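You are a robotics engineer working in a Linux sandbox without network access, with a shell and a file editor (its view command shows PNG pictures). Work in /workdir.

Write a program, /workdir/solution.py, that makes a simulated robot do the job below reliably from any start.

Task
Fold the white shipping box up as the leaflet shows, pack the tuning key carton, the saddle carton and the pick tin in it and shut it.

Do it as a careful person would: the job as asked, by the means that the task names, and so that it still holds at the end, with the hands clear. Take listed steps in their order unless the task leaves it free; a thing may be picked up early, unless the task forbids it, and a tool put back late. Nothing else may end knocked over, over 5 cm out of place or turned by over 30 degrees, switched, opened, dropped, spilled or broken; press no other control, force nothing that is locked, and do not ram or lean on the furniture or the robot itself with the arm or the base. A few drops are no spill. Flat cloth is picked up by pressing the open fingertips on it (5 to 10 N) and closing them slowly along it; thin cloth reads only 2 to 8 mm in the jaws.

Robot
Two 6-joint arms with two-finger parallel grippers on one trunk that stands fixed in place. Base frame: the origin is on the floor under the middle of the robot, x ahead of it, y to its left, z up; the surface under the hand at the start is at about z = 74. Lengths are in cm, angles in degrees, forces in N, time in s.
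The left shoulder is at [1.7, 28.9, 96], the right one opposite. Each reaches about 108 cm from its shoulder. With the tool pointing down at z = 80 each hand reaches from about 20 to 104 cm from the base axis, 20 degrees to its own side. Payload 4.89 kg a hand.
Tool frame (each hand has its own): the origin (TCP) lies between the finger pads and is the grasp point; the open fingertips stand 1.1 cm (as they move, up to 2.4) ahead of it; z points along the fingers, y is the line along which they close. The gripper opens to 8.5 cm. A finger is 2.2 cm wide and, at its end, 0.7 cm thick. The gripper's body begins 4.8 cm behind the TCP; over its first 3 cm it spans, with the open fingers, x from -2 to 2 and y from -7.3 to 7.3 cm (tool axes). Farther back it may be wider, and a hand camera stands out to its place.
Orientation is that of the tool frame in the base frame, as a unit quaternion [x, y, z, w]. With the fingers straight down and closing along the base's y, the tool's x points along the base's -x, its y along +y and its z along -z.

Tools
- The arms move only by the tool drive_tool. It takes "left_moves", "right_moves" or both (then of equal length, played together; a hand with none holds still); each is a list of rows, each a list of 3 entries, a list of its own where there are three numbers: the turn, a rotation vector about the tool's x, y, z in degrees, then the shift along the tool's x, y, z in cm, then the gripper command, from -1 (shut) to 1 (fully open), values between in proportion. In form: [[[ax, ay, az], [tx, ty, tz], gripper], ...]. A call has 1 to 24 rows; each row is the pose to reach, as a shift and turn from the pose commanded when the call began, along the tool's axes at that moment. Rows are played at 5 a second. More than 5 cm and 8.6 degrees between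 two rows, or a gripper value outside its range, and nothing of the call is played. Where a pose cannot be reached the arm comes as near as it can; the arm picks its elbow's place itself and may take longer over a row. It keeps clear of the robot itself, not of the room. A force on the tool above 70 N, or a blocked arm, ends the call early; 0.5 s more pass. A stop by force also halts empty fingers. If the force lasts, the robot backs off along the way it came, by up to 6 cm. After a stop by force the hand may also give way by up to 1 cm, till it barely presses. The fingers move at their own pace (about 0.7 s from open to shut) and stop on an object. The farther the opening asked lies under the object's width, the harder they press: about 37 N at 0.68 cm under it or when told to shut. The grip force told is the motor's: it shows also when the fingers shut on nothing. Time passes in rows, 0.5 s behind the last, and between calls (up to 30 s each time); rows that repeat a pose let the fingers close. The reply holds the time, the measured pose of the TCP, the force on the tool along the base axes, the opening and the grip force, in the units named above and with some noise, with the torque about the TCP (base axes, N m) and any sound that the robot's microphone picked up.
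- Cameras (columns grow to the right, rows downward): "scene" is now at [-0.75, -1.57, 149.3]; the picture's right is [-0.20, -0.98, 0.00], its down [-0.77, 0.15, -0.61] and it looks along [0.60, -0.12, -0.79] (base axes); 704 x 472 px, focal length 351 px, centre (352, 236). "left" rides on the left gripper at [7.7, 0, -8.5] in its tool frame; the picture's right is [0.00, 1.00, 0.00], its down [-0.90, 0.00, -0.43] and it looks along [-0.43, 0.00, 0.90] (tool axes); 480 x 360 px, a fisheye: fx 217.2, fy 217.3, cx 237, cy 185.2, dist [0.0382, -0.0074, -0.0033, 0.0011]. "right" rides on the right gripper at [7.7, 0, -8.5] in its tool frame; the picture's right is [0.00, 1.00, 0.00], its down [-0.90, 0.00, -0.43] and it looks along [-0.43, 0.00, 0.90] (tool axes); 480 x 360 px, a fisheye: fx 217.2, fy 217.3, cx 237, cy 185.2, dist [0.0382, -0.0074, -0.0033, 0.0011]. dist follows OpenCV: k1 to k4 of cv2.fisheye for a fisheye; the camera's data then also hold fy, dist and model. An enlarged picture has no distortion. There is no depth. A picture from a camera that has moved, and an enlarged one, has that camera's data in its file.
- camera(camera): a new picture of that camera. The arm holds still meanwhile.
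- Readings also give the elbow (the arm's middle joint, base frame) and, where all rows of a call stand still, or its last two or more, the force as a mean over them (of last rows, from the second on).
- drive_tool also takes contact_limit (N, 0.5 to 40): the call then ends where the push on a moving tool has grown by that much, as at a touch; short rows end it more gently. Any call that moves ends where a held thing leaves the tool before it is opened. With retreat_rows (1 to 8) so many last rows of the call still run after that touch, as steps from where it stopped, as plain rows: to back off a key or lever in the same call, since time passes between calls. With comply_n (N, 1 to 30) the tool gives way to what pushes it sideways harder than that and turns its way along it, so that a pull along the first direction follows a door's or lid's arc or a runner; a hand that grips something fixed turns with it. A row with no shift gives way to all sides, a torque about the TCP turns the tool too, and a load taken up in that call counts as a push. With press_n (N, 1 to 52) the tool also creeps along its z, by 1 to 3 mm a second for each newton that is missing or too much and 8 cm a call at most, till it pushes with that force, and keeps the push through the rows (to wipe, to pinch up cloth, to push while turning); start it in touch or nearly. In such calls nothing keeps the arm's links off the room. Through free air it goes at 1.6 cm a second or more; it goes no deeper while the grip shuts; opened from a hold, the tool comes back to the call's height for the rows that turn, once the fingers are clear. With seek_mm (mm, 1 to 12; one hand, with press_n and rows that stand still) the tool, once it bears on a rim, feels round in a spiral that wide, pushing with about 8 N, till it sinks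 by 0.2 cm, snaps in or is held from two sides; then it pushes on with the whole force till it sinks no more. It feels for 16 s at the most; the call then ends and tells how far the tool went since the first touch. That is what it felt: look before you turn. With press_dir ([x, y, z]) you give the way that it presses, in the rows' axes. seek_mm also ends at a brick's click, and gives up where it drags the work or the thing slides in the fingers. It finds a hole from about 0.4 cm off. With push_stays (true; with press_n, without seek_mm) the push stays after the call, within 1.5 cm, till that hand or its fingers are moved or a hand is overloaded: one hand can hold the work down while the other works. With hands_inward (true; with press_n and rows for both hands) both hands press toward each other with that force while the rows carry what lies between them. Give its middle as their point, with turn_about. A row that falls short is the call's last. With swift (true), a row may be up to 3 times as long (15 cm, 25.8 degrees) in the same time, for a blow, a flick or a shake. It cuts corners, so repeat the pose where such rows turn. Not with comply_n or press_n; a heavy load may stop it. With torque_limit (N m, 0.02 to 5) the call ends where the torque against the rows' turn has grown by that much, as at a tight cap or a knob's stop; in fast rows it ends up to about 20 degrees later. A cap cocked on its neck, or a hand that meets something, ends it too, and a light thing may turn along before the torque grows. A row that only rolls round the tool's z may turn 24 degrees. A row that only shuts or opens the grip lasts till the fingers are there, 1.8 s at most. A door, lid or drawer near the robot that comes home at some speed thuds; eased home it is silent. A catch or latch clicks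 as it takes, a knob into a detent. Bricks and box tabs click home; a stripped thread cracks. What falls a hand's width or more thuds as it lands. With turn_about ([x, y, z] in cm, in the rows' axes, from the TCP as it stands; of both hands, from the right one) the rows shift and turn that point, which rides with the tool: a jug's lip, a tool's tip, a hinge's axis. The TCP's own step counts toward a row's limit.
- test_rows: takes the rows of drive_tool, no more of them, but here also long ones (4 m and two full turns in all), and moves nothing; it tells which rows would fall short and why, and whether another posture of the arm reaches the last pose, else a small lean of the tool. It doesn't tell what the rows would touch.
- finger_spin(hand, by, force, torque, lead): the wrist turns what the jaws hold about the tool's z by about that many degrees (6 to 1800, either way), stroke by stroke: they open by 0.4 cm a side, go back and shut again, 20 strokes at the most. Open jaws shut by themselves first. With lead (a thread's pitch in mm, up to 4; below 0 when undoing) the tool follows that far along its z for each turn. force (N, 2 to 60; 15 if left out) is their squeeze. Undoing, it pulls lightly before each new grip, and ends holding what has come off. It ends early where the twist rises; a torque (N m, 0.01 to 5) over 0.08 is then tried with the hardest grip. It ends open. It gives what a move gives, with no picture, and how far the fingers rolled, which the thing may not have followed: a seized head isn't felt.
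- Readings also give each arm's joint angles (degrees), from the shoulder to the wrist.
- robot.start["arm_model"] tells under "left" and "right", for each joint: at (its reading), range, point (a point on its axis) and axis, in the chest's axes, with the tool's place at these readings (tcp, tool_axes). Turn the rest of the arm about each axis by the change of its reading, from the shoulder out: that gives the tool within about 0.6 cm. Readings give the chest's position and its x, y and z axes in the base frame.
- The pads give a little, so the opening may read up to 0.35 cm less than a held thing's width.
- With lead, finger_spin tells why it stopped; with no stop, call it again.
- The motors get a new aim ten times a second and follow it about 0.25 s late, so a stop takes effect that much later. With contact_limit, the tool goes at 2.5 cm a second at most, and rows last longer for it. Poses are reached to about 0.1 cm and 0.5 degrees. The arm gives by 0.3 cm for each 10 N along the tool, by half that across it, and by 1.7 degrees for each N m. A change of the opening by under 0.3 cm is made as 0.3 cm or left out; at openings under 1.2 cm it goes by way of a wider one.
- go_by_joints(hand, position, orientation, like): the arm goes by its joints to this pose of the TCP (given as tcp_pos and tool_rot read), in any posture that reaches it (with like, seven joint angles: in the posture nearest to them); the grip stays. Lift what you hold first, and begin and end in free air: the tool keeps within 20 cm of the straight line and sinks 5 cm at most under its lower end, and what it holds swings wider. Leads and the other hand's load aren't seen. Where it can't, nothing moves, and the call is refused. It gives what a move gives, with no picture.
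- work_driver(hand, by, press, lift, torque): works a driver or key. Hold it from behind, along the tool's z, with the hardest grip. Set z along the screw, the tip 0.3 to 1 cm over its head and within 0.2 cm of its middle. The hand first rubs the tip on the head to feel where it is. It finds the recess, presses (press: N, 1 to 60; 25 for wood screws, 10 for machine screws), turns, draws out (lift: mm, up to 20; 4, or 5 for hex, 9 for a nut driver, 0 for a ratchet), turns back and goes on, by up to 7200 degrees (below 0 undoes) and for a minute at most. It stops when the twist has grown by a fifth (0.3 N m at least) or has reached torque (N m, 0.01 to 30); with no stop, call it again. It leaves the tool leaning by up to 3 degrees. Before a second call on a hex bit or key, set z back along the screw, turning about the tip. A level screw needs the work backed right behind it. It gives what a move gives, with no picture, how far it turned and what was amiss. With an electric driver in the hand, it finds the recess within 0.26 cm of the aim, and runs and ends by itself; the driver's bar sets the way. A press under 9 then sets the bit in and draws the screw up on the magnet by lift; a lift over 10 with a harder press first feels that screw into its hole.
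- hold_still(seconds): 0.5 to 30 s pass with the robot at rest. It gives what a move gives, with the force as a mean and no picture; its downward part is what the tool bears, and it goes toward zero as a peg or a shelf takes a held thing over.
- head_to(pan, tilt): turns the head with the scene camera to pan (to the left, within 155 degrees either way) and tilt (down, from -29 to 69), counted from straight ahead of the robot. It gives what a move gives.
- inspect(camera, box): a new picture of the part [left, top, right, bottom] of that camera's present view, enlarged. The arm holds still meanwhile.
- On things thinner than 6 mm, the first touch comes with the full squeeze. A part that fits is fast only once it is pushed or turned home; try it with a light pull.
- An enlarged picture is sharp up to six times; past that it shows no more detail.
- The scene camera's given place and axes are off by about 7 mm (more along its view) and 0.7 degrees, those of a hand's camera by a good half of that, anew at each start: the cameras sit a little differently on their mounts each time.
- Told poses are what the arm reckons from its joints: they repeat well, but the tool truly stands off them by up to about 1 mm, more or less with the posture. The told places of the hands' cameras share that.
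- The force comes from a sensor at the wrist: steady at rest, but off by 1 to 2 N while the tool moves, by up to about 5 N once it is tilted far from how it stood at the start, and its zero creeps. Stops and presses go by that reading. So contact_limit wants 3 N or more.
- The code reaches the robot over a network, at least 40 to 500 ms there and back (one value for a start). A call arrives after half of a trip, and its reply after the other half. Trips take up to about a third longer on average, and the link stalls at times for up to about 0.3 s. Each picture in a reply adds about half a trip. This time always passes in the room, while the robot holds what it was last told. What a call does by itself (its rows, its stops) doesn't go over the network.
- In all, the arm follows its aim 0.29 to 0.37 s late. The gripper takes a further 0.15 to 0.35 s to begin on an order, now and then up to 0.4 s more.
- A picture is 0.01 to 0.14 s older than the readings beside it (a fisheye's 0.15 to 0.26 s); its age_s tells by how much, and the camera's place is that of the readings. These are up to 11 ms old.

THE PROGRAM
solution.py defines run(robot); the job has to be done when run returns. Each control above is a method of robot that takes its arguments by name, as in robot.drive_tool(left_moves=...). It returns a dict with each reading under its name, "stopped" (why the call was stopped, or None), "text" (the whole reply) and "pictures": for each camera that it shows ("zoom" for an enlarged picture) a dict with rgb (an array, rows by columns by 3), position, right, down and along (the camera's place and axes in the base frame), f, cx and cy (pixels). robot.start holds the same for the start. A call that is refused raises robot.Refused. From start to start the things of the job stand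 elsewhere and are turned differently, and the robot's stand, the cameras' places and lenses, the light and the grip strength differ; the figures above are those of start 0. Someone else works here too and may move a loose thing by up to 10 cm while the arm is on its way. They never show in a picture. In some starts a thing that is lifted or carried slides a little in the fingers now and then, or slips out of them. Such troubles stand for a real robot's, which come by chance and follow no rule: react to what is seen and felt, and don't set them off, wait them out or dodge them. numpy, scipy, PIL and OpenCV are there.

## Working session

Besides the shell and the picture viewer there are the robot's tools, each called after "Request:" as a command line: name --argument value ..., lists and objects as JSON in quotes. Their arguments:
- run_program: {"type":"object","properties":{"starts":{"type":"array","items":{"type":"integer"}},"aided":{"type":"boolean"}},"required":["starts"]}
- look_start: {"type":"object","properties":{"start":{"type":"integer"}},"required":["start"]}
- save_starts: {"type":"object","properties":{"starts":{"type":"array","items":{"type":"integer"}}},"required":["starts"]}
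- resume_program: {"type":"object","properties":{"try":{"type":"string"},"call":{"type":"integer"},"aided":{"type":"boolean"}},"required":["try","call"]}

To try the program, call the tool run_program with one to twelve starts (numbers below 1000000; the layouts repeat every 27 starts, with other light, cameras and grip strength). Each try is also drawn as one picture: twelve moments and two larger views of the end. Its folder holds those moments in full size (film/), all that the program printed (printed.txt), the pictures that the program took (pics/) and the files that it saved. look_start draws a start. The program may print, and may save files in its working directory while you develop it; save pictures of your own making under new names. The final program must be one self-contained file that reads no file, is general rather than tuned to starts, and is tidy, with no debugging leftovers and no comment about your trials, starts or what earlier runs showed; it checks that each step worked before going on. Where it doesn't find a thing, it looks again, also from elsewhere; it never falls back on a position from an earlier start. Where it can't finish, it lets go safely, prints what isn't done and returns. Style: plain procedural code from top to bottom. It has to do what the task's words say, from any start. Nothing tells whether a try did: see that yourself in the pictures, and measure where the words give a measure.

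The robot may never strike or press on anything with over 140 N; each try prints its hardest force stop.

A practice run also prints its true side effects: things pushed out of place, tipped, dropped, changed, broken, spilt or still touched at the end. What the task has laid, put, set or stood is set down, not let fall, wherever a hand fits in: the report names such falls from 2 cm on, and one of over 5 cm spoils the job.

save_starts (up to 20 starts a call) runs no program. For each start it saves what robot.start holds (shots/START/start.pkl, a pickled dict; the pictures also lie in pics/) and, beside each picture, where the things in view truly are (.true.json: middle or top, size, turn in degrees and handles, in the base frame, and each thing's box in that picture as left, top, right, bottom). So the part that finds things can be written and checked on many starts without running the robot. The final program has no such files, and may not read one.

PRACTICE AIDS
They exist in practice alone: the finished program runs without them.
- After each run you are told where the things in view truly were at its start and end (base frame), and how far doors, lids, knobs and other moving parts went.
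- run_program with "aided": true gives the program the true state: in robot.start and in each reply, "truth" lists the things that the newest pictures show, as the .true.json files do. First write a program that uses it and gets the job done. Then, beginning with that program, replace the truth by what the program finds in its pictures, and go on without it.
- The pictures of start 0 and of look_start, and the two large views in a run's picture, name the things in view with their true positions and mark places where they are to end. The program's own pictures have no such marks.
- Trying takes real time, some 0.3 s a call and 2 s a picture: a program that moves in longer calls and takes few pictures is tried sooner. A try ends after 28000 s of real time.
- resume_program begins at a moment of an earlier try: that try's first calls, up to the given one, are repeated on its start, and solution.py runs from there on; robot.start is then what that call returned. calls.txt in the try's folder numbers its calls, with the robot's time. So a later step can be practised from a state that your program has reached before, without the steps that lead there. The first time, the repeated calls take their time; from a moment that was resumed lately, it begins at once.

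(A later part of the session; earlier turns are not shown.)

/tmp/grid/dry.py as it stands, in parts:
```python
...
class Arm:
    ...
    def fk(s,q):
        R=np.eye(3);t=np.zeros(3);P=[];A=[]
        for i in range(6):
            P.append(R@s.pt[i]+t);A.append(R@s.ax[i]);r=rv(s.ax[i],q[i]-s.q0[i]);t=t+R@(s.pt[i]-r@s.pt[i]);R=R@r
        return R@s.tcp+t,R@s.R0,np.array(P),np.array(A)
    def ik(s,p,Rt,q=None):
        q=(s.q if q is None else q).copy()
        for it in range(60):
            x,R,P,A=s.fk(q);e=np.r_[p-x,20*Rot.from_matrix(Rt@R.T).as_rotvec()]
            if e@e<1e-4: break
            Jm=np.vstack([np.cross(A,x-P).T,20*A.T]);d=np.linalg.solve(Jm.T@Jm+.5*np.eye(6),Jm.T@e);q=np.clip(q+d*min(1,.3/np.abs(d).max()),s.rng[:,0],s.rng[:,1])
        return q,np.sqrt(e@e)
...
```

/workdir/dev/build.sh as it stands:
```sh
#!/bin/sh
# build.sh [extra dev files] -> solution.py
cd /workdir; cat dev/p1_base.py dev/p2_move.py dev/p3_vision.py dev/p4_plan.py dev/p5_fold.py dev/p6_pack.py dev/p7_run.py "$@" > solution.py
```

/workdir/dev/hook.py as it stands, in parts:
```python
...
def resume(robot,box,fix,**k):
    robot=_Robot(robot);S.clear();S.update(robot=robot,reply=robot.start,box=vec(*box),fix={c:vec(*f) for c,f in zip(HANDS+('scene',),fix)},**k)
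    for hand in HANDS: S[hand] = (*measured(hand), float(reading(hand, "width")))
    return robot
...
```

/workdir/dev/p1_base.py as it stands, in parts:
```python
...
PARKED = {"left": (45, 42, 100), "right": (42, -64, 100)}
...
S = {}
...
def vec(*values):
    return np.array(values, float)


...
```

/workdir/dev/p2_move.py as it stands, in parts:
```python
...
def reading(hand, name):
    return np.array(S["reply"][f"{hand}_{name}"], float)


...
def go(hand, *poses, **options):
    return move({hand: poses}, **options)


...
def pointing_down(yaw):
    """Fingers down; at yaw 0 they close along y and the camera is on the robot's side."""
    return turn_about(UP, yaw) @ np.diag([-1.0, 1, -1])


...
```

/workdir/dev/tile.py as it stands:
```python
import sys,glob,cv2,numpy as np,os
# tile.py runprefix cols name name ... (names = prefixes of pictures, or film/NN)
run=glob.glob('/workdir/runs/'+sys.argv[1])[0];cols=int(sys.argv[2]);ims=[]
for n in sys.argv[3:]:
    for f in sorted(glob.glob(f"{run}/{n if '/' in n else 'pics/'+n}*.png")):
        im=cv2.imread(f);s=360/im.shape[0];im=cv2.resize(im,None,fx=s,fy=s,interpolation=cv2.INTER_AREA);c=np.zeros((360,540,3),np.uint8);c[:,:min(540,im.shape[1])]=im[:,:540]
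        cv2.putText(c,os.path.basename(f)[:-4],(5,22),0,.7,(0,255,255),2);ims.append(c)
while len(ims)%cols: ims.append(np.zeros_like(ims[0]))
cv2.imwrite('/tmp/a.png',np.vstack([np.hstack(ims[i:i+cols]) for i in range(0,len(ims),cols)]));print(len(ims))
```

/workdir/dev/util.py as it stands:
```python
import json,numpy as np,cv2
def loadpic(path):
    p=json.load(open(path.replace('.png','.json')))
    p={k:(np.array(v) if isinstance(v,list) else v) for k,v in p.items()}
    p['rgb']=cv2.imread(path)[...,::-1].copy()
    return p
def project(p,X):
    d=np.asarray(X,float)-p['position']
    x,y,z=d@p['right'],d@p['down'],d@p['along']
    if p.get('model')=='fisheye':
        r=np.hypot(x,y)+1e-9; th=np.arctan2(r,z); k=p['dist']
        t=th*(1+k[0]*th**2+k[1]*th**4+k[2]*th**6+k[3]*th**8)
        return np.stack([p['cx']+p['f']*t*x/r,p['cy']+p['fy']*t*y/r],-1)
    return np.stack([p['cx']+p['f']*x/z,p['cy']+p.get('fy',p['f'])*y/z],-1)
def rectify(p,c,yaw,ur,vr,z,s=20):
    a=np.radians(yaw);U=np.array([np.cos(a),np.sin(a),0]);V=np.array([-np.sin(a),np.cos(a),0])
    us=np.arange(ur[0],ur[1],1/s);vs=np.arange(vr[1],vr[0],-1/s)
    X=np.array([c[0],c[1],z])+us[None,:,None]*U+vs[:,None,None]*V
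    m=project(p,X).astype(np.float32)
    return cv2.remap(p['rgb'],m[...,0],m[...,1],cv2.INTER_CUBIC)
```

Request:
run_program --starts '[1,20,8,24,6]' --aided true

```text
start 1: the program ran to its end; ended at 733 s after 440 calls; force stops 0; side effects: po saddles was dropped, not set down; saddle carton was let fall 9 cm into its place; picture: runs/041_start1/film.png
truly, at the start (base frame, cm): white shipping box middle [58.8, -9.7, 74.1], turned 172.0 degrees; tuning key carton middle [43.0, 4.2, 75.2], turned 114.0 degrees; white shipping box inside top [58.8, -9.9, 74.3], turned 172.0 degrees; saddle carton middle [67.4, 16.8, 75.0], turned 165.0 degrees; pick tin middle [78.7, 15.8, 74.9], turned -1.0 degrees; folded yellow t-shirt middle [55.2, 35.5, 77.1], turned -89.0 degrees; folded yellow t-shirt middle [55.5, 35.9, 75.0], turned -91.0 degrees; white shipping box inner wall middle [61.0, 6.4, 74.1], turned to -0.0 degrees (shut 90.0, open 0.0); white shipping box wall top middle [60.6, 3.5, 74.1], turned to -0.0 degrees (shut 90.0, open 0.0); white shipping box back wall middle [57.5, -19.9, 74.1], turned to -0.0 degrees (shut 90.0, open 0.0); white shipping box right back ear middle [46.8, -18.4, 74.1], turned to 0.0 degrees (shut 90.0, open 0.0); white shipping box front wall middle [60.2, 0.5, 74.1], turned to -0.0 degrees (shut 90.0, open 0.0); white shipping box right front ear middle [49.5, 1.9, 74.1], turned to -0.0 degrees (shut 90.0, open 0.0); white shipping box lid middle [56.2, -29.6, 74.1], turned to 0.0 degrees (shut 90.0, open 0.0); white shipping box right lid wing middle [46.5, -28.7, 74.1], turned to 0.0 degrees (shut 90.0, open 0.0); white shipping box right side middle [48.1, -8.3, 74.1], turned to -0.0 degrees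 (shut 90.0, open 0.0)
truly, at the end (base frame, cm): white shipping box middle [54.0, -17.1, 74.1], turned 178.0 degrees; tuning key carton middle [51.1, -15.9, 75.5], turned 178.0 degrees; white shipping box inside top [54.0, -17.3, 74.3], turned 178.0 degrees; saddle carton middle [52.6, -22.7, 76.3], turned 157.0 degrees; pick tin middle [58.1, -16.4, 75.3], turned -24.0 degrees; white shipping box lid flap middle [53.3, -39.6, 88.9], turned to 55.4 degrees (shut 90.0, open 0.0); white shipping box right lid wing middle [45.8, -33.1, 83.8], turned to 89.6 degrees (shut 90.0, open 0.0); white shipping box left lid wing middle [61.2, -33.5, 83.8], turned to 89.2 degrees (shut 90.0, open 0.0); white shipping box lid middle [53.4, -34.4, 82.1], turned to 1.1 degrees (shut 90.0, open 0.0); white shipping box right back ear middle [48.5, -24.5, 76.8], turned to 85.8 degrees (shut 90.0, open 0.0); white shipping box left back ear middle [59.0, -24.8, 76.8], turned to 86.3 degrees (shut 90.0, open 0.0); white shipping box back wall middle [53.7, -26.8, 75.8], turned to 38.9 degrees (shut 90.0, open 0.0); white shipping box wall top middle [54.2, -9.7, 79.5], turned to 86.2 degrees (shut 90.0, open 0.0); white shipping box right side middle [45.8, -16.8, 76.8], turned to 89.6 degrees (shut 90.0, open 0.0); white shipping box left side middle [62.1, -17.3, 76.8], turned to 90.0 degrees (shut 90.0, open 0.0); white shipping box inner wall middle [54.2, -10.1, 76.9], turned to 93.0 degrees (shut 90.0, open 0.0)
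truly, parts that move: white shipping box inner wall turns from 90 (shut) to 0 (open) degrees: -0 at the start, -0 to 109 on the way, 93 at the end; white shipping box wall top turns from 90 (shut) to 0 (open) degrees: -0 at the start, -0 to 98.2 on the way, 86.2 at the end; white shipping box back wall turns from 90 (shut) to 0 (open) degrees: -0 at the start, -0 to 39 on the way, 38.9 at the end; white shipping box right back ear turns from 90 (shut) to 0 (open) degrees: 0 at the start, -50 to 145.8 on the way, 85.8 at the end; white shipping box front wall turns from 90 (shut) to 0 (open) degrees: -0 at the start, -0 to 90.5 on the way, 89.5 at the end; white shipping box right front ear turns from 90 (shut) to 0 (open) degrees: -0 at the start, -50 to 145.8 on the way, 89.6 at the end; white shipping box lid turns from 90 (shut) to 0 (open) degrees: 0 at the start, -1.8 to 10.1 on the way, 1.1 at the end; white shipping box right lid wing turns from 90 (shut) to 0 (open) degrees: 0 at the start, 0 to 151 on the way, 89.6 at the end
 178.21] moved 0.16 err [-0.13  0.15  0.21] sup 29 ['is_packed:1144']
  [345] see pick tin left [ 58.14 -16.32  22.97] [0.04 0.08] -43.0
[345] t=615 packing the pick tin('pick tin',): True  
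    in box [-4.21 -0.68  1.3 ] -22.20510286646234 0
  [347] see tuning key carton scene [ 43.07   4.07 114.65] [ 0.07 -0.13] 0.6
  [351] see tuning key carton left [ 43.     4.18 113.25] [ 0.   -0.02] -0.8
  [354] see tuning key carton left [ 43.09   4.17 113.74] [ 0.09 -0.03] -0.3
  [357] see tuning key carton left [ 43.07   4.21 113.63] [0.07 0.01] -0.4
  [362] in hand [-0.23  0.51  0.55] w=4.49 f=8.5
  [366] in hand [-0.37  0.62  0.75] w=4.49 f=8.2
  [372] in hand [-0.34  0.57  0.9 ] w=4.49 f=8.2
  [375] in hand [-0.35  0.54  1.1 ] w=4.49 f=8.0
    [377] stopped in row 7 (left hand): the force on the tool changed by as much as was asked; the c pack_items:1254>pack:1160>put_in_box:1137>set_down:1069>carry:1063
  [382] track ('left',) [ 53.9  -16.94 178.32] moved 0.17 err [-0.1   0.16  0.32] sup 29 ['is_packed:1144']
  [384] see tuning key carton left [ 51.16 -15.81 177.49] [-0.04 -0.01] -0.5
[384] t=662 packing the tuning key carton('tuning key carton',): True  
    in box [ 2.73 -1.06  1.5 ] -0.3201379880469801 0
  [386] see saddle carton scene [67.36 16.66 81.94] [-0.04 -0.14] 6.9
  [390] see saddle carton left [67.4  16.87 74.38] [0.   0.07] -0.6
  [393] see saddle carton left [67.4  16.87 74.58] [-0.    0.07] -0.4
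  [396] see saddle carton left [67.41 16.88 74.96] [0.01 0.08] -0.0
  [401] in hand [-0.3   0.62 12.13] w=5.95 f=8.1
  [405] in hand [nan nan nan] w=5.95 f=7.8
  [411] see saddle carton left None
[411] t=698 packing the saddle carton('saddle carton',): False  
    in box [1.09 5.77 2.3 ] -21.21285122853277 90
  [413] see saddle carton scene [ 53.89 -23.25  67.75] [ 1.29 -0.55] 0.8
  [417] see saddle carton left None
  [420] see saddle carton left [ 53.32 -24.38  52.01] [ 0.72 -1.68] -15.0
  [423] see saddle carton left None
[423] t=711 packing the saddle carton('saddle carton',): False  
    in box [1.09 5.77 2.3 ] -21.21285122853277 90
  [425] see saddle carton scene [ 53.84 -23.27  66.21] [ 1.24 -0.57] -0.8
  [429] see saddle carton left None
  [432] see saddle carton left [ 53.31 -24.36  52.82] [ 0.71 -1.66] -14.2
  [435] see saddle carton left None
[435] t=726 packing the saddle carton('saddle carton',): False  
    in box [1.09 5.77 2.3 ] -21.21285122853277 90
Stopped: packing the saddle carton did not work. Not done: pack the items, shut the box.

start 20: the program crashed; ended at 550 s after 307 calls; force stops 0; side effects: none; picture: runs/041_start20/film.png
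truly, at the start (base frame, cm): white shipping box middle [64.4, -13.1, 74.1], turned 83.0 degrees; tuning key carton middle [69.1, 9.5, 75.2], turned -20.0 degrees; white shipping box inside top [64.2, -13.1, 74.3], turned 83.0 degrees; saddle carton middle [96.0, 12.9, 75.0], turned 6.0 degrees; pick tin middle [86.0, 13.1, 74.9], turned 116.0 degrees; white shipping box left side middle [63.1, -23.9, 74.1], turned to -0.0 degrees (shut 90.0, open 0.0); white shipping box left back ear middle [52.9, -22.6, 74.1], turned to 0.0 degrees (shut 90.0, open 0.0); folded yellow t-shirt middle [65.2, 35.5, 77.1], turned -89.0 degrees; white shipping box back wall middle [54.2, -11.9, 74.1], turned to -0.0 degrees (shut 90.0, open 0.0); folded yellow t-shirt middle [65.5, 35.9, 75.0], turned -91.0 degrees; white shipping box left front ear middle [73.2, -25.1, 74.1], turned to -0.0 degrees (shut 90.0, open 0.0); white shipping box left lid wing middle [42.9, -20.3, 74.1], turned to 0.0 degrees (shut 90.0, open 0.0); white shipping box front wall middle [74.6, -14.4, 74.1], turned to -0.0 degrees (shut 90.0, open 0.0); white shipping box lid middle [44.4, -10.7, 74.1], turned to 0.0 degrees (shut 90.0, open 0.0); white shipping box wall top middle [77.6, -14.8, 74.1], turned to -0.0 degrees (shut 90.0, open 0.0); black power plug middle [64.4, -45.8, 74.6], turned -90.0 degrees
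truly, at the end (base frame, cm): white shipping box middle [54.0, -17.0, 74.1], turned 179.0 degrees; tuning key carton middle [76.6, 11.8, 75.2], turned -20.0 degrees; white shipping box inside top [54.0, -17.1, 74.3], turned 179.0 degrees; saddle carton middle [96.0, 12.9, 75.0], turned 6.0 degrees; pick tin middle [86.0, 13.1, 74.9], turned 116.0 degrees; white shipping box lid flap middle [53.4, -39.6, 88.8], turned to 54.9 degrees (shut 90.0, open 0.0); box leaflet middle [97.5, -14.5, 87.3], turned -86.0 degrees; folded yellow t-shirt middle [65.2, 35.5, 77.1], turned -89.0 degrees; folded yellow t-shirt middle [65.5, 35.9, 75.0], turned -91.0 degrees; black power plug middle [64.4, -63.0, 74.6], turned -90.0 degrees; black power plug middle [64.4, -59.4, 74.6], turned -90.0 degrees; black power plug middle [64.4, -56.2, 74.6], turned -90.0 degrees; white shipping box right lid wing middle [45.9, -33.0, 83.8], turned to 90.2 degrees (shut 90.0, open 0.0); black power plug middle [64.4, -52.6, 74.6], turned -90.0 degrees; white shipping box lid middle [53.6, -34.2, 82.1], turned to 0.1 degrees (shut 90.0, open 0.0); black power plug middle [64.4, -49.4, 74.6], turned -90.0 degrees
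truly, parts that move: white shipping box left side turns from 90 (shut) to 0 (open) degrees: -0 at the start, -0 to 153.4 on the way, 89.1 at the end; white shipping box left back ear turns from 90 (shut) to 0 (open) degrees: 0 at the start, -54.1 to 143.6 on the way, 85.3 at the end; white shipping box back wall turns from 90 (shut) to 0 (open) degrees: -0 at the start, -0 to 40.4 on the way, 39.4 at the end; white shipping box left front ear turns from 90 (shut) to 0 (open) degrees: -0 at the start, -54.1 to 147 on the way, 89.6 at the end; white shipping box left lid wing turns from 90 (shut) to 0 (open) degrees: 0 at the start, 0 to 151 on the way, 89.6 at the end; white shipping box front wall turns from 90 (shut) to 0 (open) degrees: -0 at the start, -0 to 90.5 on the way, 89.5 at the end; white shipping box lid turns from 90 (shut) to 0 (open) degrees: 0 at the start, -1.9 to 8.9 on the way, 0.1 at the end; white shipping box wall top turns from 90 (shut) to 0 (open) degrees: -0 at the start, -0 to 97.1 on the way, 87.6 at the end
85 right back ear=84 right front ear=84
    [223] stopped in row 23 (left hand): the held thing left the tool; the commanded pose is now the fold_tray:1247>fold_front:777
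[229] t=383 folding the front wall(): True  left side=90 front wall=90 wall top=78 right side=90 inner wall=102
    [232]  heard: click, click fold_tray:1248>click_tabs:795>press:232
[235] t=391 pressing the tabs home(): True  front wall=90 wall top=88 inner wall=91
[244] t=405 gripping the front wall(): True  left side=90 front wall=90 wall top=88 right side=90 inner wall=92
[264] t=451 raising the lid(): True  lid flap=1
[276] t=482 folding a wing(1,): True  right lid wing=90 lid flap=-6
[288] t=512 folding a wing(-1,): True  left lid wing=90 lid flap=-6
[296] t=535 folding the flap(): True  left lid wing=90 right lid wing=90 lid flap=55
  [300] see pick tin scene [86.3  12.92 90.48] [ 0.3  -0.18] -25.5
  [304] see pick tin left [86.12 12.95 15.27] [ 0.12 -0.15] -10.7
Traceback (most recent call last):
  File "solution.py", line 1349, in run
    def run(robot): _run(_Robot(robot))
                    ~~~~^^^^^^^^^^^^^^^
  File "solution.py", line 1283, in run
    steps[0][1]()
    ~~~~~~~~~~~^^
  File "solution.py", line 1254, in pack_items
    persist(f"packing the {name}", pack, name)
    ~~~~~~~^^^^^^^^^^^^^^^^^^^^^^^^^^^^^^^^^^^
  File "solution.py", line 1329, in persist
    _persist(what,_step,*a)
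    ~~~~~~~~^^^^^^^^^^^^^^^
  File "solution.py", line 612, in persist
    if step(*arguments):
       ~~~~^^^^^^^^^^^^
  File "solution.py", line 1323, in _step
    S.pop('note',None);ok=step(*a);names={'side':['side'],'ear':['ear'],'front wall':['wall','side'],'tabs':['wall'],'lid':['lid','back wall'],'shutting':['wall','side'],'wing':['lid','back wall'],'flap':['lid','back wall']}
                          ~~~~^^^^
  File "solution.py", line 1156, in pack
    fetch(item, place)
    ~~~~~^^^^^^^^^^^^^
  File "solution.py", line 1079, in fetch
    place = grip_item(item, place, 25)
  File "solution.py", line 1049, in grip_item
    seen = see_item(item, "left")
  File "solution.py", line 1338, in see_item
    p=_see(item,c,base);n=[k for k in ITEMS if ITEMS[k] is item][0]
                          ~~~~~~~~~~~~~~~~~~~~~~~~~~~~~~~~~~~~~~^^^
IndexError: list index out of range

start 8: the program crashed; ended at 509 s after 282 calls; force stops 0; side effects: none; picture: runs/041_start8/film.png
truly, at the start (base frame, cm): white shipping box middle [68.1, -27.9, 74.1], turned 179.0 degrees; tuning key carton middle [50.2, -2.0, 75.2], turned 162.0 degrees; white shipping box inside top [68.1, -28.0, 74.3], turned 179.0 degrees; saddle carton middle [66.7, -1.0, 75.0], turned -142.0 degrees; pick tin middle [91.9, -2.4, 74.9], turned -28.0 degrees; folded yellow t-shirt middle [60.2, 20.5, 77.1], turned -89.0 degrees; white shipping box right back ear middle [57.1, -37.9, 74.1], turned to 0.0 degrees (shut 90.0, open 0.0); white shipping box right side middle [57.3, -27.7, 74.1], turned to -0.0 degrees (shut 90.0, open 0.0); folded yellow t-shirt middle [60.5, 20.9, 75.0], turned -91.0 degrees; white shipping box right lid wing middle [58.0, -48.1, 74.1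], turned to 0.0 degrees (shut 90.0, open 0.0); white shipping box back wall middle [67.9, -38.2, 74.1], turned to -0.0 degrees (shut 90.0, open 0.0); white shipping box right front ear middle [57.5, -17.4, 74.1], turned to -0.0 degrees (shut 90.0, open 0.0); white shipping box lid middle [67.7, -48.0, 74.1], turned to 0.0 degrees (shut 90.0, open 0.0); white shipping box front wall middle [68.3, -17.5, 74.1], turned to -0.0 degrees (shut 90.0, open 0.0); white shipping box wall top middle [68.3, -14.6, 74.1], turned to -0.0 degrees (shut 90.0, open 0.0); black power plug middle [59.4, -60.8, 74.6], turned -90.0 degrees
truly, at the end (base frame, cm): white shipping box middle [53.8, -18.0, 74.1], turned 178.0 degrees; tuning key carton middle [50.2, -2.0, 75.2], turned 162.0 degrees; white shipping box inside top [53.8, -18.2, 74.3], turned 178.0 degrees; saddle carton middle [66.7, -1.0, 75.0], turned -142.0 degrees; pick tin middle [91.9, -2.4, 74.9], turned -28.0 degrees; white shipping box lid flap middle [53.1, -40.7, 88.8], turned to 50.3 degrees (shut 90.0, open 0.0); black power plug middle [59.4, -64.4, 74.6], turned -90.0 degrees; black power plug middle [59.4, -60.8, 74.6], turned -90.0 degrees; black power plug middle [59.4, -67.6, 74.6], turned -90.0 degrees; black power plug middle [59.4, -71.2, 74.6], turned -90.0 degrees; black power plug middle [59.4, -74.4, 74.6], turned -90.0 degrees; black power plug middle [59.4, -78.0, 74.6], turned -90.0 degrees; white shipping box right lid wing middle [45.5, -34.1, 83.6], turned to 89.0 degrees (shut 90.0, open 0.0); white shipping box left side middle [62.0, -18.3, 76.8], turned to 89.2 degrees (shut 90.0, open 0.0); box leaflet middle [94.3, -36.5, 87.3], turned -90.0 degrees; white shipping box lid middle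 [53.2, -35.4, 81.9], turned to 6.9 degrees (shut 90.0, open 0.0)
truly, parts that move: white shipping box right back ear turns from 90 (shut) to 0 (open) degrees: 0 at the start, -49.8 to 150.3 on the way, 86.7 at the end; white shipping box right side turns from 90 (shut) to 0 (open) degrees: -0 at the start, -0 to 152.2 on the way, 90.5 at the end; white shipping box right lid wing turns from 90 (shut) to 0 (open) degrees: 0 at the start, 0 to 150.1 on the way, 89 at the end; white shipping box back wall turns from 90 (shut) to 0 (open) degrees: -0 at the start, -0 to 37.8 on the way, 34.4 at the end; white shipping box right front ear turns from 90 (shut) to 0 (open) degrees: -0 at the start, -49.9 to 146.7 on the way, 89.6 at the end; white shipping box lid turns from 90 (shut) to 0 (open) degrees: 0 at the start, -0.2 to 19.5 on the way, 6.9 at the end; white shipping box front wall turns from 90 (shut) to 0 (open) degrees: -0 at the start, -0 to 90.5 on the way, 89.5 at the end; white shipping box wall top turns from 90 (shut) to 0 (open) degrees: -0 at the start, -0 to 98.1 on the way, 85 at the end
click, click fold_tray:1248>click_tabs:795>press:232
[210] t=346 pressing the tabs home(): True  front wall=90 wall top=85 inner wall=94
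  [216] track ('left', 'right') [ 60.95 -26.2  182.63] moved 0.29 err [-0.15  0.1   0.63] sup 43 ['approach:431']
[219] t=362 gripping the front wall(): True  right side=90 front wall=90 wall top=86 inner wall=95 left side=90
[239] t=408 raising the lid(): True  lid=8 lid flap=-2
  [243] track ('left', 'scene') [ 54.32 -17.89 191.6 ] moved 0.30 err [ 0.22  0.11 -0.4 ] sup 28 ['fold_lid:953']
[251] t=438 folding a wing(1,): True  right lid wing=89 lid flap=-7
  [255] track ('left', 'scene') [ 54.11 -18.04 178.54] moved 0.21 err [ 0.31  0.06 -0.46] sup 23 ['fold_lid:953']
[263] t=469 folding a wing(-1,): True  lid flap=-7 left lid wing=90
[271] t=493 folding the flap(): True  lid=7 lid flap=50 left lid wing=90
  [275] see pick tin scene None
  [279] see pick tin left [91.86 -2.4  99.94] [-0.04  0.  ] 37.9
Traceback (most recent call last):
  File "solution.py", line 1349, in run
    def run(robot): _run(_Robot(robot))
                    ~~~~^^^^^^^^^^^^^^^
  File "solution.py", line 1283, in run
    steps[0][1]()
    ~~~~~~~~~~~^^
  File "solution.py", line 1254, in pack_items
    persist(f"packing the {name}", pack, name)
    ~~~~~~~^^^^^^^^^^^^^^^^^^^^^^^^^^^^^^^^^^^
  File "solution.py", line 1329, in persist
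    _persist(what,_step,*a)
    ~~~~~~~~^^^^^^^^^^^^^^^
  File "solution.py", line 612, in persist
    if step(*arguments):
       ~~~~^^^^^^^^^^^^
  File "solution.py", line 1323, in _step
    S.pop('note',None);ok=step(*a);names={'side':['side'],'ear':['ear'],'front wall':['wall','side'],'tabs':['wall'],'lid':['lid','back wall'],'shutting':['wall','side'],'wing':['lid','back wall'],'flap':['lid','back wall']}
                          ~~~~^^^^
  File "solution.py", line 1156, in pack
    fetch(item, place)
    ~~~~~^^^^^^^^^^^^^
  File "solution.py", line 1079, in fetch
    place = grip_item(item, place, 25)
  File "solution.py", line 1049, in grip_item
    seen = see_item(item, "left")
  File "solution.py", line 1338, in see_item
    p=_see(item,c,base);n=[k for k in ITEMS if ITEMS[k] is item][0]
                          ~~~~~~~~~~~~~~~~~~~~~~~~~~~~~~~~~~~~~~^^^
IndexError: list index out of range

start 24: the program ran to its end; ended at 949 s after 534 calls; force stops 0; side effects: none; picture: runs/041_start24/film.png
truly, at the start (base frame, cm): white shipping box middle [59.7, -2.9, 74.1], turned -158.0 degrees; tuning key carton middle [71.1, 22.4, 75.2], turned 134.0 degrees; white shipping box inside top [59.8, -3.0, 74.3], turned -158.0 degrees; saddle carton middle [55.3, 22.9, 75.0], turned -41.0 degrees; pick tin middle [88.8, 18.0, 74.9], turned 92.0 degrees; folded yellow t-shirt middle [65.2, 40.5, 77.1], turned -89.0 degrees; folded yellow t-shirt middle [65.5, 40.9, 75.0], turned -91.0 degrees; white shipping box right back ear middle [53.6, -16.4, 74.1], turned to 0.0 degrees (shut 90.0, open 0.0); white shipping box right lid wing middle [58.5, -25.5, 74.1], turned to 0.0 degrees (shut 90.0, open 0.0); white shipping box back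 wall middle [63.6, -12.4, 74.1], turned to -0.0 degrees (shut 90.0, open 0.0); white shipping box lid middle [67.3, -21.5, 74.1], turned to 0.0 degrees (shut 90.0, open 0.0); white shipping box right side middle [49.7, -6.9, 74.1], turned to -0.0 degrees (shut 90.0, open 0.0); white shipping box inner wall middle [53.6, 12.2, 74.1], turned to -0.0 degrees (shut 90.0, open 0.0); white shipping box left front ear middle [65.9, 10.7, 74.1], turned to -0.0 degrees (shut 90.0, open 0.0); white shipping box lid flap middle [70.9, -30.1, 74.1], turned to 0.0 degrees (shut 90.0, open 0.0); white shipping box wall top middle [54.7, 9.5, 74.1], turned to -0.0 degrees (shut 90.0, open 0.0)
truly, at the end (base frame, cm): white shipping box lid middle [53.6, -21.9, 79.1], turned to 94.9 degrees (shut 90.0, open 0.0); white shipping box wall top middle [54.0, -13.9, 79.5], turned to 86.2 degrees (shut 90.0, open 0.0); white shipping box right lid wing middle [45.8, -21.3, 77.1], turned to 88.5 degrees (shut 90.0, open 0.0); white shipping box right side middle [45.5, -20.8, 76.8], turned to 90.0 degrees (shut 90.0, open 0.0); white shipping box inner wall middle [54.0, -14.2, 76.9], turned to 93.0 degrees (shut 90.0, open 0.0); white shipping box lid flap middle [54.0, -14.7, 76.6], turned to 84.8 degrees (shut 90.0, open 0.0); white shipping box front wall middle [54.0, -13.5, 76.8], turned to 89.5 degrees (shut 90.0, open 0.0); white shipping box back wall middle [53.2, -29.0, 76.8], turned to 87.7 degrees (shut 90.0, open 0.0); white shipping box left side middle [61.8, -21.6, 76.8], turned to 89.9 degrees (shut 90.0, open 0.0); black power plug middle [64.4, -40.8, 74.6], turned -90.0 degrees; black power plug middle [64.4, -58.0, 74.6], turned -90.0 degrees; black power plug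 middle [64.4, -44.4, 74.6], turned -90.0 degrees; black power plug middle [64.4, -54.4, 74.6], turned -90.0 degrees; black power plug middle [64.4, -51.2, 74.6], turned -90.0 degrees; black power plug middle [64.4, -47.6, 74.6], turned -90.0 degrees; black power lead middle [74.9, -42.6, 74.3]
truly, parts that move: white shipping box right back ear turns from 90 (shut) to 0 (open) degrees: 0 at the start, -49.1 to 148.2 on the way, 89.5 at the end; white shipping box right lid wing turns from 90 (shut) to 0 (open) degrees: 0 at the start, 0 to 149.9 on the way, 88.5 at the end; white shipping box back wall turns from 90 (shut) to 0 (open) degrees: -0 at the start, -0 to 90.5 on the way, 87.7 at the end; white shipping box lid turns from 90 (shut) to 0 (open) degrees: 0 at the start, -0.7 to 94.9 on the way, 94.9 at the end; white shipping box right side turns from 90 (shut) to 0 (open) degrees: -0 at the start, -0 to 152 on the way, 90 at the end; white shipping box inner wall turns from 90 (shut) to 0 (open) degrees: -0 at the start, -0 to 108.2 on the way, 93 at the end; white shipping box left front ear turns from 90 (shut) to 0 (open) degrees: -0 at the start, -52.5 to 146.8 on the way, 89.6 at the end; white shipping box lid flap turns from 90 (shut) to 0 (open) degrees: 0 at the start, -28.1 to 98.8 on the way, 84.8 at the end
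arton left [ 71.09  22.37 -45.75] [-0.01 -0.03] 0.3
  [372] in hand [nan nan nan] w=4.48 f=6.3
  [376] in hand [-0.18  0.45  0.7 ] w=4.48 f=5.9
  [382] in hand [-0.17  0.39  2.07] w=4.48 f=6.2
  [385] in hand [-0.2   0.44  0.55] w=4.48 f=6.7
    [387] stopped in row 11 (left hand): the force on the tool changed by as much as was asked; the  pack_items:1254>pack:1160>put_in_box:1137>set_down:1069>carry:1063
  [394] see tuning key carton left [ 50.98 -15.73  -2.76] [-0.02 -0.03] -0.8
[394] t=675 packing the tuning key carton('tuning key carton',): True  
    in box [ 2.91 -1.18  1.5 ] 0.2136090946607112 0
  [396] see saddle carton scene None
  [400] see saddle carton left [55.38 23.05 50.35] [0.08 0.15] 1.3
  [403] see saddle carton left [55.29 22.94 49.47] [-0.01  0.04] 0.5
  [406] see saddle carton left [55.27 22.97 49.55] [-0.03  0.07] 0.5
  [411] in hand [-0.26  0.38  6.57] w=5.96 f=6.1
  [415] in hand [-0.27  0.7  17.79] w=5.96 f=5.9
  [421] in hand [-0.21  0.5  -0.01] w=5.96 f=6.4
  [424] in hand [-0.29  0.49  8.25] w=5.96 f=6.3
    [426] stopped in row 6 (left hand): the force on the tool changed by as much as was asked; the c pack_items:1254>pack:1160>put_in_box:1137>set_down:1069>carry:1063
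  [433] see saddle carton left [ 53.11 -20.81  87.78] [0.01 0.09] -0.2
[433] t=723 packing the saddle carton('saddle carton',): True  
    in box [0.61 3.94 1.3 ] 0.17903521755991392 0
[465] t=795 shutting the lid(): False [np.float32(0.9492394), np.float32(0.018966064)] right lid wing=89 back wall=88 lid=91 right side=90 inner wall=93 lid flap=88 wall top=86 front wall=90 left lid wing=89
  [481] track ('left', 'scene') [ 53.46 -17.6  177.5 ] moved 1.15 err [-0.54  0.2   0.5 ] sup 37 ['shut_lid:1201']
  [495] track ('left', 'scene') [ 53.58 -18.88 176.92] moved 1.29 err [-0.02  0.12 -0.08] sup 49 ['is_shut:1227']
[497] t=868 shutting the lid(): False [np.float32(0.86620635), np.float32(0.0)] right lid wing=89 back wall=88 lid=95 right side=90 inner wall=93 lid flap=85 wall top=86 front wall=90
  [513] track ('left', 'scene') [ 53.69 -19.92 176.9 ] moved 1.07 err [ 0.09  0.08 -0.1 ] sup 25 ['shut_lid:1201']
  [527] track ('left', 'scene') [ 53.63 -21.11 176.97] moved 1.19 err [ 0.03  0.09 -0.03] sup 47 ['is_shut:1227']
[529] t=941 shutting the lid(): False [np.float32(0.85418355), np.float32(0.0)] right lid wing=88 back wall=88 lid=95 right side=90 inner wall=93 lid flap=85 wall top=86 front wall=90
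Stopped: shutting the lid did not work. Not done: shut the box.

start 6: the program ran to its end; ended at 71 s after 46 calls; force stops 1, the hardest at 70 N; side effects: none; picture: runs/041_start6/film.png
truly, at the start (base frame, cm): white shipping box middle [59.1, -12.6, 74.1], turned 106.0 degrees; tuning key carton middle [62.5, 9.3, 75.2], turned 98.0 degrees; white shipping box inside top [58.9, -12.7, 74.3], turned 106.0 degrees; saddle carton middle [70.4, 9.3, 75.0], turned 173.0 degrees; pick tin middle [82.8, 3.4, 74.9], turned 80.0 degrees; black power plug middle [69.4, -50.8, 74.6], turned -90.0 degrees; folded yellow t-shirt middle [70.2, 30.5, 77.1], turned -89.0 degrees; white shipping box left side middle [62.1, -23.0, 74.1], turned to -0.0 degrees (shut 90.0, open 0.0); black power plug middle [69.4, -54.4, 74.6], turned -90.0 degrees; white shipping box left back ear middle [52.3, -25.9, 74.1], turned to 0.0 degrees (shut 90.0, open 0.0); white shipping box left front ear middle [72.0, -20.1, 74.1], turned to -0.0 degrees (shut 90.0, open 0.0); folded yellow t-shirt middle [70.5, 30.9, 75.0], turned -91.0 degrees; black power plug middle [69.4, -57.6, 74.6], turned -90.0 degrees; black power lead middle [79.9, -52.6, 74.3]; black power plug middle [69.4, -61.2, 74.6], turned -90.0 degrees; white shipping box left lid wing middle [42.2, -27.7, 74.1], turned to 0.0 degrees (shut 90.0, open 0.0)
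truly, at the end (base frame, cm): white shipping box middle [59.3, -12.9, 74.2], turned 107.0 degrees; tuning key carton middle [62.5, 9.3, 75.2], turned 98.0 degrees; white shipping box inside top [59.2, -12.9, 74.3], turned 107.0 degrees; saddle carton middle [70.4, 9.3, 75.0], turned 173.0 degrees; pick tin middle [82.8, 3.4, 74.9], turned 80.0 degrees; white shipping box lid middle [40.1, -18.9, 74.1], turned to 0.0 degrees (shut 90.0, open 0.0); white shipping box left lid wing middle [42.7, -28.3, 74.2], turned to 0.0 degrees (shut 90.0, open 0.0); white shipping box lid flap middle [31.2, -21.7, 74.2], turned to 0.0 degrees (shut 90.0, open 0.0); white shipping box back wall middle [49.5, -15.9, 74.2], turned to -0.0 degrees (shut 90.0, open 0.0); white shipping box right lid wing middle [36.9, -9.7, 74.2], turned to 0.1 degrees (shut 90.0, open 0.0); white shipping box left back ear middle [52.8, -26.2, 74.2], turned to 0.0 degrees (shut 90.0, open 0.0); white shipping box right back ear middle [46.3, -5.6, 74.2], turned to 0.0 degrees (shut 90.0, open 0.0); white shipping box left side middle [62.6, -23.2, 74.2], turned to 0.0 degrees (shut 90.0, open 0.0); white shipping box right side middle [56.1, -2.5, 74.2], turned to 0.0 degrees (shut 90.0, open 0.0); folded yellow t-shirt middle [70.2, 30.5, 77.1], turned -89.0 degrees; white shipping box front wall middle [69.2, -9.8, 74.2], turned to 0.0 degrees (shut 90.0, open 0.0)
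truly, parts that move: white shipping box left side turns from 90 (shut) to 0 (open) degrees: -0 at the start, -0 to -0 on the way, 0 at the end; white shipping box left back ear turns from 90 (shut) to 0 (open) degrees: 0 at the start, 0 to 0 on the way, 0 at the end; white shipping box left front ear turns from 90 (shut) to 0 (open) degrees: -0 at the start, -0 to -0 on the way, 0 at the end; white shipping box left lid wing turns from 90 (shut) to 0 (open) degrees: 0 at the start, 0 to 0 on the way, 0 at the end; white shipping box right side turns from 90 (shut) to 0 (open) degrees: -0 at the start, -0 to -0 on the way, 0 at the end; white shipping box right back ear turns from 90 (shut) to 0 (open) degrees: 0 at the start, 0 to 0 on the way, 0 at the end; white shipping box right front ear turns from 90 (shut) to 0 (open) degrees: -0 at the start, -0 to -0 on the way, -0 at the end; white shipping box back wall turns from 90 (shut) to 0 (open) degrees: -0 at the start, -0 to -0 on the way, -0 at the end
[33] calibrated [ 58.99 -12.68 106.28] [-0.11 -0.08  0.28] [-0.22 -0.19  0.28  0.08  0.14  0.43] [ 0.28 -0.02  0.08 -0.18  0.11  0.08] [ 0.16 -0.62  1.69  0.12 -0.14 -0.21]
  [34] drag from [ 58.99 -12.68 106.28] to [ 56. -23. 156.] m=3.0: 22.0 [ 20.33 -20.33]
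  [37] track ('right',) [ 58.93 -12.67 106.31] moved 0.06 err [-0.17 -0.07  0.31] sup 41 ['drag_blank:590']
    [41] stopped in row 4 (right hand): the force on the tool passed its limit at 70 N (the reading drag_blank:598
Stopped: stopped in row 4 (right hand): the force on the tool passed its limit at 70 N (the readings are from after the stop); the commanded pose is now the measured one. Not done: move it to free room, fold the tray, fold the lid, pack the items, shut the box.
```

```bash
cd /workdir && sed -n 34,46p runs/041_start6/calls.txt | tr '\n' ';'; cat dev/dry.py | head -60; ls runs/041_start24/pics | grep png | tail -32 | tr '\n' ' '; python3 dev/tile.py 041_start6 3 film/
```

```text
34 50.7 s camera;35 55.5 s drive_tool;36 56.6 s hold_still;37 56.7 s camera;38 58.4 s drive_tool;39 59.5 s drive_tool;40 60.9 s drive_tool;41 62.3 s drive_tool;42 63.6 s drive_tool;43 64.9 s drive_tool;44 67.4 s drive_tool;45 68.7 s drive_tool;46 70.6 s drive_tool;import sys,pickle,numpy as np
from scipy.spatial.transform import Rotation as Rot
ST=pickle.load(open('/workdir/shots/0/start.pkl','rb'))
J=[0,1,3,4,5,6]
def rv(a,t):
    K=np.array([[0,-a[2],a[1]],[a[2],0,-a[0]],[-a[1],a[0],0]]);return np.eye(3)+np.sin(t)*K+(1-np.cos(t))*K@K
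class Arm:
    def __init__(s,h):
        m=ST['arm_model'][h];s.q0=np.radians(np.array(m['at'])[J]);s.q=s.q0.copy();s.rng=np.radians(np.array(m['range'])[J])
        s.pt=np.array(m['point'])[J]+[0,0,96];s.ax=np.array(m['axis'])[J];s.ax/=np.linalg.norm(s.ax,axis=1)[:,None]
        s.tcp=np.array(m['tcp'])+[0,0,96];s.R0=Rot.from_matrix(np.array(m['tool_axes']).T).as_matrix();s.w=8.5
    def fk(s,q):
        R=np.eye(3);t=np.zeros(3);P=[];A=[]
        for i in range(6):
            P.append(R@s.pt[i]+t);A.append(R@s.ax[i]);r=rv(s.ax[i],q[i]-s.q0[i]);t=t+R@(s.pt[i]-r@s.pt[i]);R=R@r
        return R@s.tcp+t,R@s.R0,np.array(P),np.array(A)
    def ik(s,p,Rt,q=None):
        q=(s.q if q is None else q).copy()
        for it in range(60):
            x,R,P,A=s.fk(q);e=np.r_[p-x,20*Rot.from_matrix(Rt@R.T).as_rotvec()]
            if e@e<1e-4: break
            Jm=np.vstack([np.cross(A,x-P).T,20*A.T]);d=np.linalg.solve(Jm.T@Jm+.5*np.eye(6),Jm.T@e);q=np.clip(q+d*min(1,.3/np.abs(d).max()),s.rng[:,0],s.rng[:,1])
        return q,np.sqrt(e@e)
    def balls(s):
        x,R,P,A=s.fk(s.q);o=[];names=[]
        def seg(n,a,b,r,k):
            for t in np.linspace(0,1,k): o.append(np.r_[a+(b-a)*t,r]);names.append(n)
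        d=(P[3]-P[2]);seg('fore',P[2],P[3],4.3,12);u=(P[4]-P[3])/12.7;seg('w1',P[3]-u*2,P[4],4.2,6)
        w=x-R[:,2]*24.2;v=(w-P[4])/10;seg('w2',P[4]-v*2,w,4.2,5);seg('w3',w-R[:,2]*2,x-R[:,2]*11,4.2,7)
        hw=s.w/2;tl=np.sqrt(5.75**2-(hw-.57)**2)-3.3
        T=lambda a,b,c:x+R@np.array([a,b,c])
        for g in(-1,1):
            for xx in(-.6,.6): seg('pad',T(xx,g*(hw+.3),tl-.45),T(xx,g*(hw+.3),tl-4),.5,6)
            seg('fol',T(0,g*(hw+.8),tl-4.6),T(0,g*(hw+2.2),tl-5.3),1.1,2)
            k=(5.69+.55*hw/4.25,-6.5-2.5*hw/4.25);seg('knu',T(0,g*(hw+2.2),tl-5.3),T(0,g*(k[0]-.3),k[1]),1.,5)
            for xx in(-1.1,1.1): seg('link',T(xx,g*(hw+.7),tl-4.5),T(xx,g*1.3,-7.7),.9,5)
        seg('cam',T(7.9,0,-9.6),T(8.3,0,-10.6),2.0,2);seg('stalk',T(3,0,-11.5),T(7,0,-11),.8,4)
        return np.array(o),names
class Refused(Exception): pass
class Dry:
    Refused=Refused
    def __init__(s,box,quiet=False):
        s.a={h:Arm(h) for h in('left','right')};s.t=0;s.box=box;s.n=0;s.start=s.rep();s.start['pictures']=ST['pictures'];s.worst={};s.log=[]
    def rep(s,stopped=None):
        r=dict(stopped=stopped,text='',time_s=s.t,truth=[dict(name='white shipping box',centre=[s.box[0],s.box[1],74.1],yaw=s.box[2],tilt=0)])
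        for h,a in s.a.items():
            x,R,_,_=a.fk(a.q);r[h+'_tcp_pos']=x;r[h+'_tool_rot']=Rot.from_matrix(R).as_quat();r[h+'_contact_force']=[0,0,0];r[h+'_width']=a.w;r[h+'_gripper_force']=0
            r[h+'_joint angles']=np.insert(np.degrees(a.q),2,0);r[h+'_wrist_torque']=[0,0,0]
        return r
    def where(s):
        import traceback
        return '>'.join(f'{f.name}:{f.lineno}' for f in traceback.extract_stack() if 'solution' in f.filename and f.name not in('move','go','run'))
    def note(s,kind,val,txt):
        k=(kind,s.where())
        if k not in s.worst or val<s.worst[k][0]: s.worst[k]=(val,txt)
    def drive_tool(s,left_moves=None,right_moves=None,**kw):
        M={h:m for h,m in(('left',left_moves),('right',right_moves)) if m};T0={h:s.a[h].fk(s.a[h].q)[:2] for h in M};s.t+=.8;s.n+=1
        for i in range(len(next(iter(M.values())))):
            s.t+=.2
            for h in M:
446_left.png 450_left.png 452_left.png 453_scene.png 456_left.png 459_left.png 466_left.png 468_left.png 471_left.png 472_scene.png 483_left.png 484_scene.png 498_left.png 499_scene.png 500_left.png 501_scene.png 504_left.png 505_scene.png 516_left.png 517_scene.png 530_left.png 531_scene.png 532_left.png 533_scene.png 536_left.png 537_scene.png 548_left.png 549_scene.png 562_left.png 563_scene.png 564_left.png 565_scene.png 12
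```

```bash
cd /workdir && cat > /tmp/t6.py <<'EOF'
exec(open('/tmp/off.py').read())
import dry
a=dry.Arm('right');print(np.degrees(a.rng).round(0).tolist(), a.pt[0],a.ax[0])
def trace(p0,p1,y0,y1):
    a=dry.Arm('right')
    for t in np.linspace(0,1,10): a.q,e=a.ik(vec(*PARKED['right'])*(1-t)+t*vec(*p0,76.7),pointing_down(y0))
    for t in np.linspace(0,1,11):
        p=vec(*p0,76.7)*(1-t)+t*vec(*p1,76.7);a.q,e=a.ik(p,pointing_down(y0+(y1-y0)*t));x,R,P,A=a.fk(a.q)
        Jm=np.vstack([np.cross(A,x-P).T,20*A.T])
        print(p[:2],np.degrees(a.q).round(0),round(e,2),round(np.linalg.svd(Jm)[1][-1],1),P[2].round(0),P[3].round(0))
trace((37.8,-18.8),(61.7,-42.7),0,45)
EOF
python3 /tmp/t6.py; python3 dev/tile.py 041_start6 3 film/07 film/08 film/09 film/10 film/11 film/12 ; cp /tmp/a.png /tmp/b.png; python3 dev/tile.py 041_start24 3 450 452 456 498 500 501
```

```text
[[-170.0, 170.0], [-95.0, 112.0], [2.0, 164.0], [-66.0, 273.0], [-170.0, 170.0], [-175.0, 175.0]] [  6. -42.  96.] [0. 0. 1.]
[ 37.8 -18.8] [ 16.  16. 141. 157.  90.  16.] 0.0 9.9 [ 17. -38. 137.] [ 32. -34. 101.]
[ 40.19 -21.19] [ 12.  16. 140. 156.  90.   7.] 0.0 10.0 [ 18. -39. 137.] [ 33. -36. 101.]
[ 42.58 -23.58] [  8.  17. 139. 156.  90.  -1.] 0.0 10.1 [ 18. -40. 137.] [ 34. -38. 101.]
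[ 44.97 -25.97] [  4.  18. 137. 155.  90. -10.] 0.0 10.1 [ 19. -40. 136.] [ 36. -39. 101.]
[ 47.36 -28.36] [  0.  19. 134. 154.  90. -18.] 0.0 10.2 [ 20. -41. 136.] [ 37. -41. 101.]
[ 49.75 -30.75] [ -3.  21. 132. 153.  90. -25.] 0.0 10.3 [ 21. -42. 136.] [ 39. -43. 101.]
[ 52.14 -33.14] [ -6.  22. 129. 151.  90. -33.] 0.0 10.4 [ 22. -43. 135.] [ 41. -45. 101.]
[ 54.53 -35.53] [ -8.  24. 126. 150.  90. -40.] 0.0 10.5 [ 23. -44. 135.] [ 43. -47. 101.]
[ 56.92 -37.92] [-11.  26. 122. 148.  90. -47.] 0.0 10.5 [ 24. -45. 134.] [ 45. -49. 101.]
[ 59.31 -40.31] [-13.  28. 118. 146.  90. -53.] 0.0 10.5 [ 26. -46. 134.] [ 47. -51. 101.]
[ 61.7 -42.7] [-15.  30. 114. 144.  90. -60.] 0.0 10.5 [ 27. -47. 133.] [ 49. -52. 101.]
6
6
```

View /tmp/a.png

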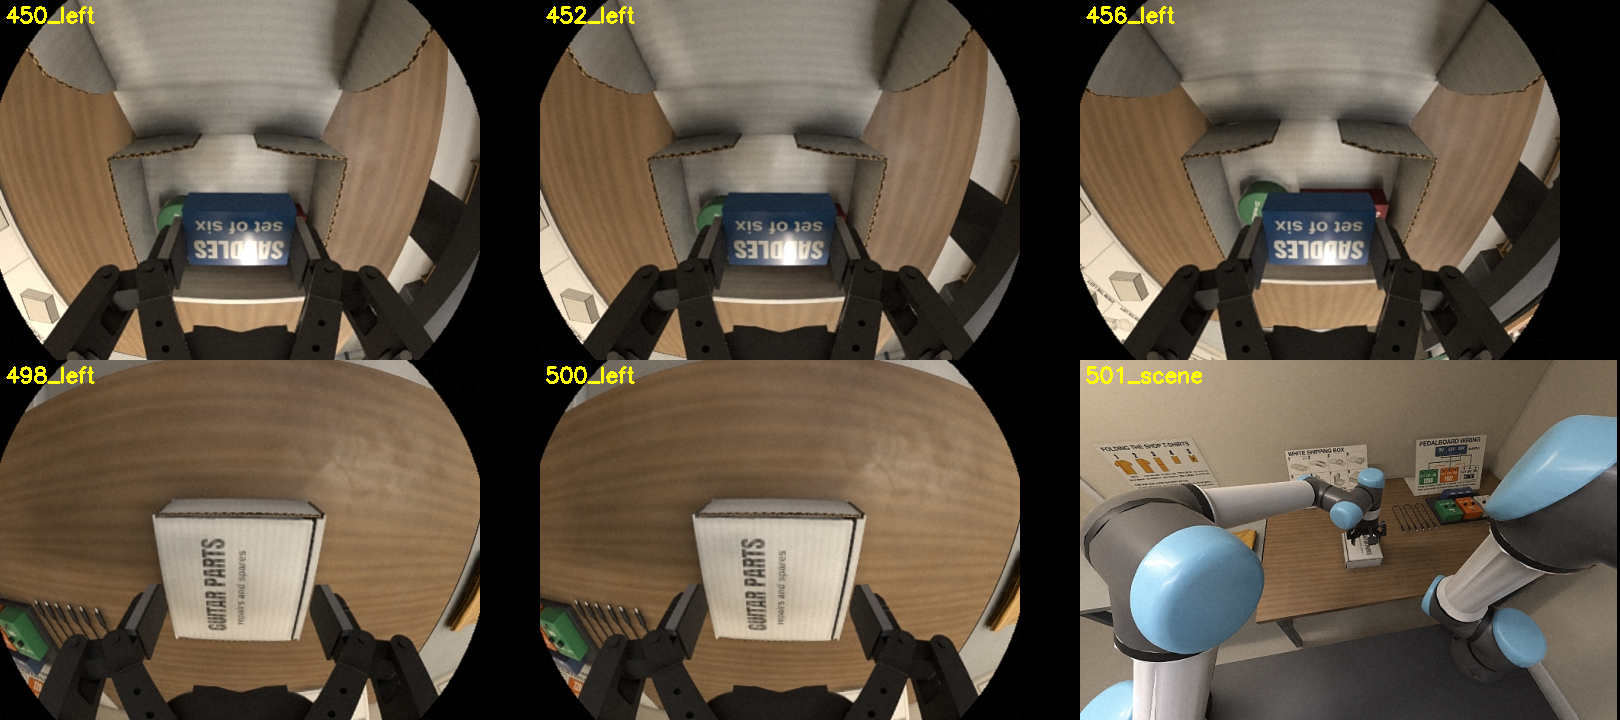

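```bash
cd /workdir && cat > dev/e.py <<'EOF'
def run(robot):
    resume(robot,(58.93,-12.67,106.31),np.zeros((3,6)))
    h='right';p0=S[h][0].copy();print(robot.start['text'])
    S[h]=(*S[h][:2],0.)
    try:
        for k in range(1,4):
            go(h,(S[h][0]+vec(1.06,-1.06,0)*k,pointing_down(2*k),0),step=1.5,press_n=6)
            print(k,reading(h,'tcp_pos'),reading(h,'contact_force'),reading(h,'wrist_torque'),reading(h,'joint angles'),S['reply']['time_s'])
    except Trouble as e: print(S['reply']['text'])
EOF
dev/build.sh dev/hook.py dev/e.py
```

```text
(no output)
```

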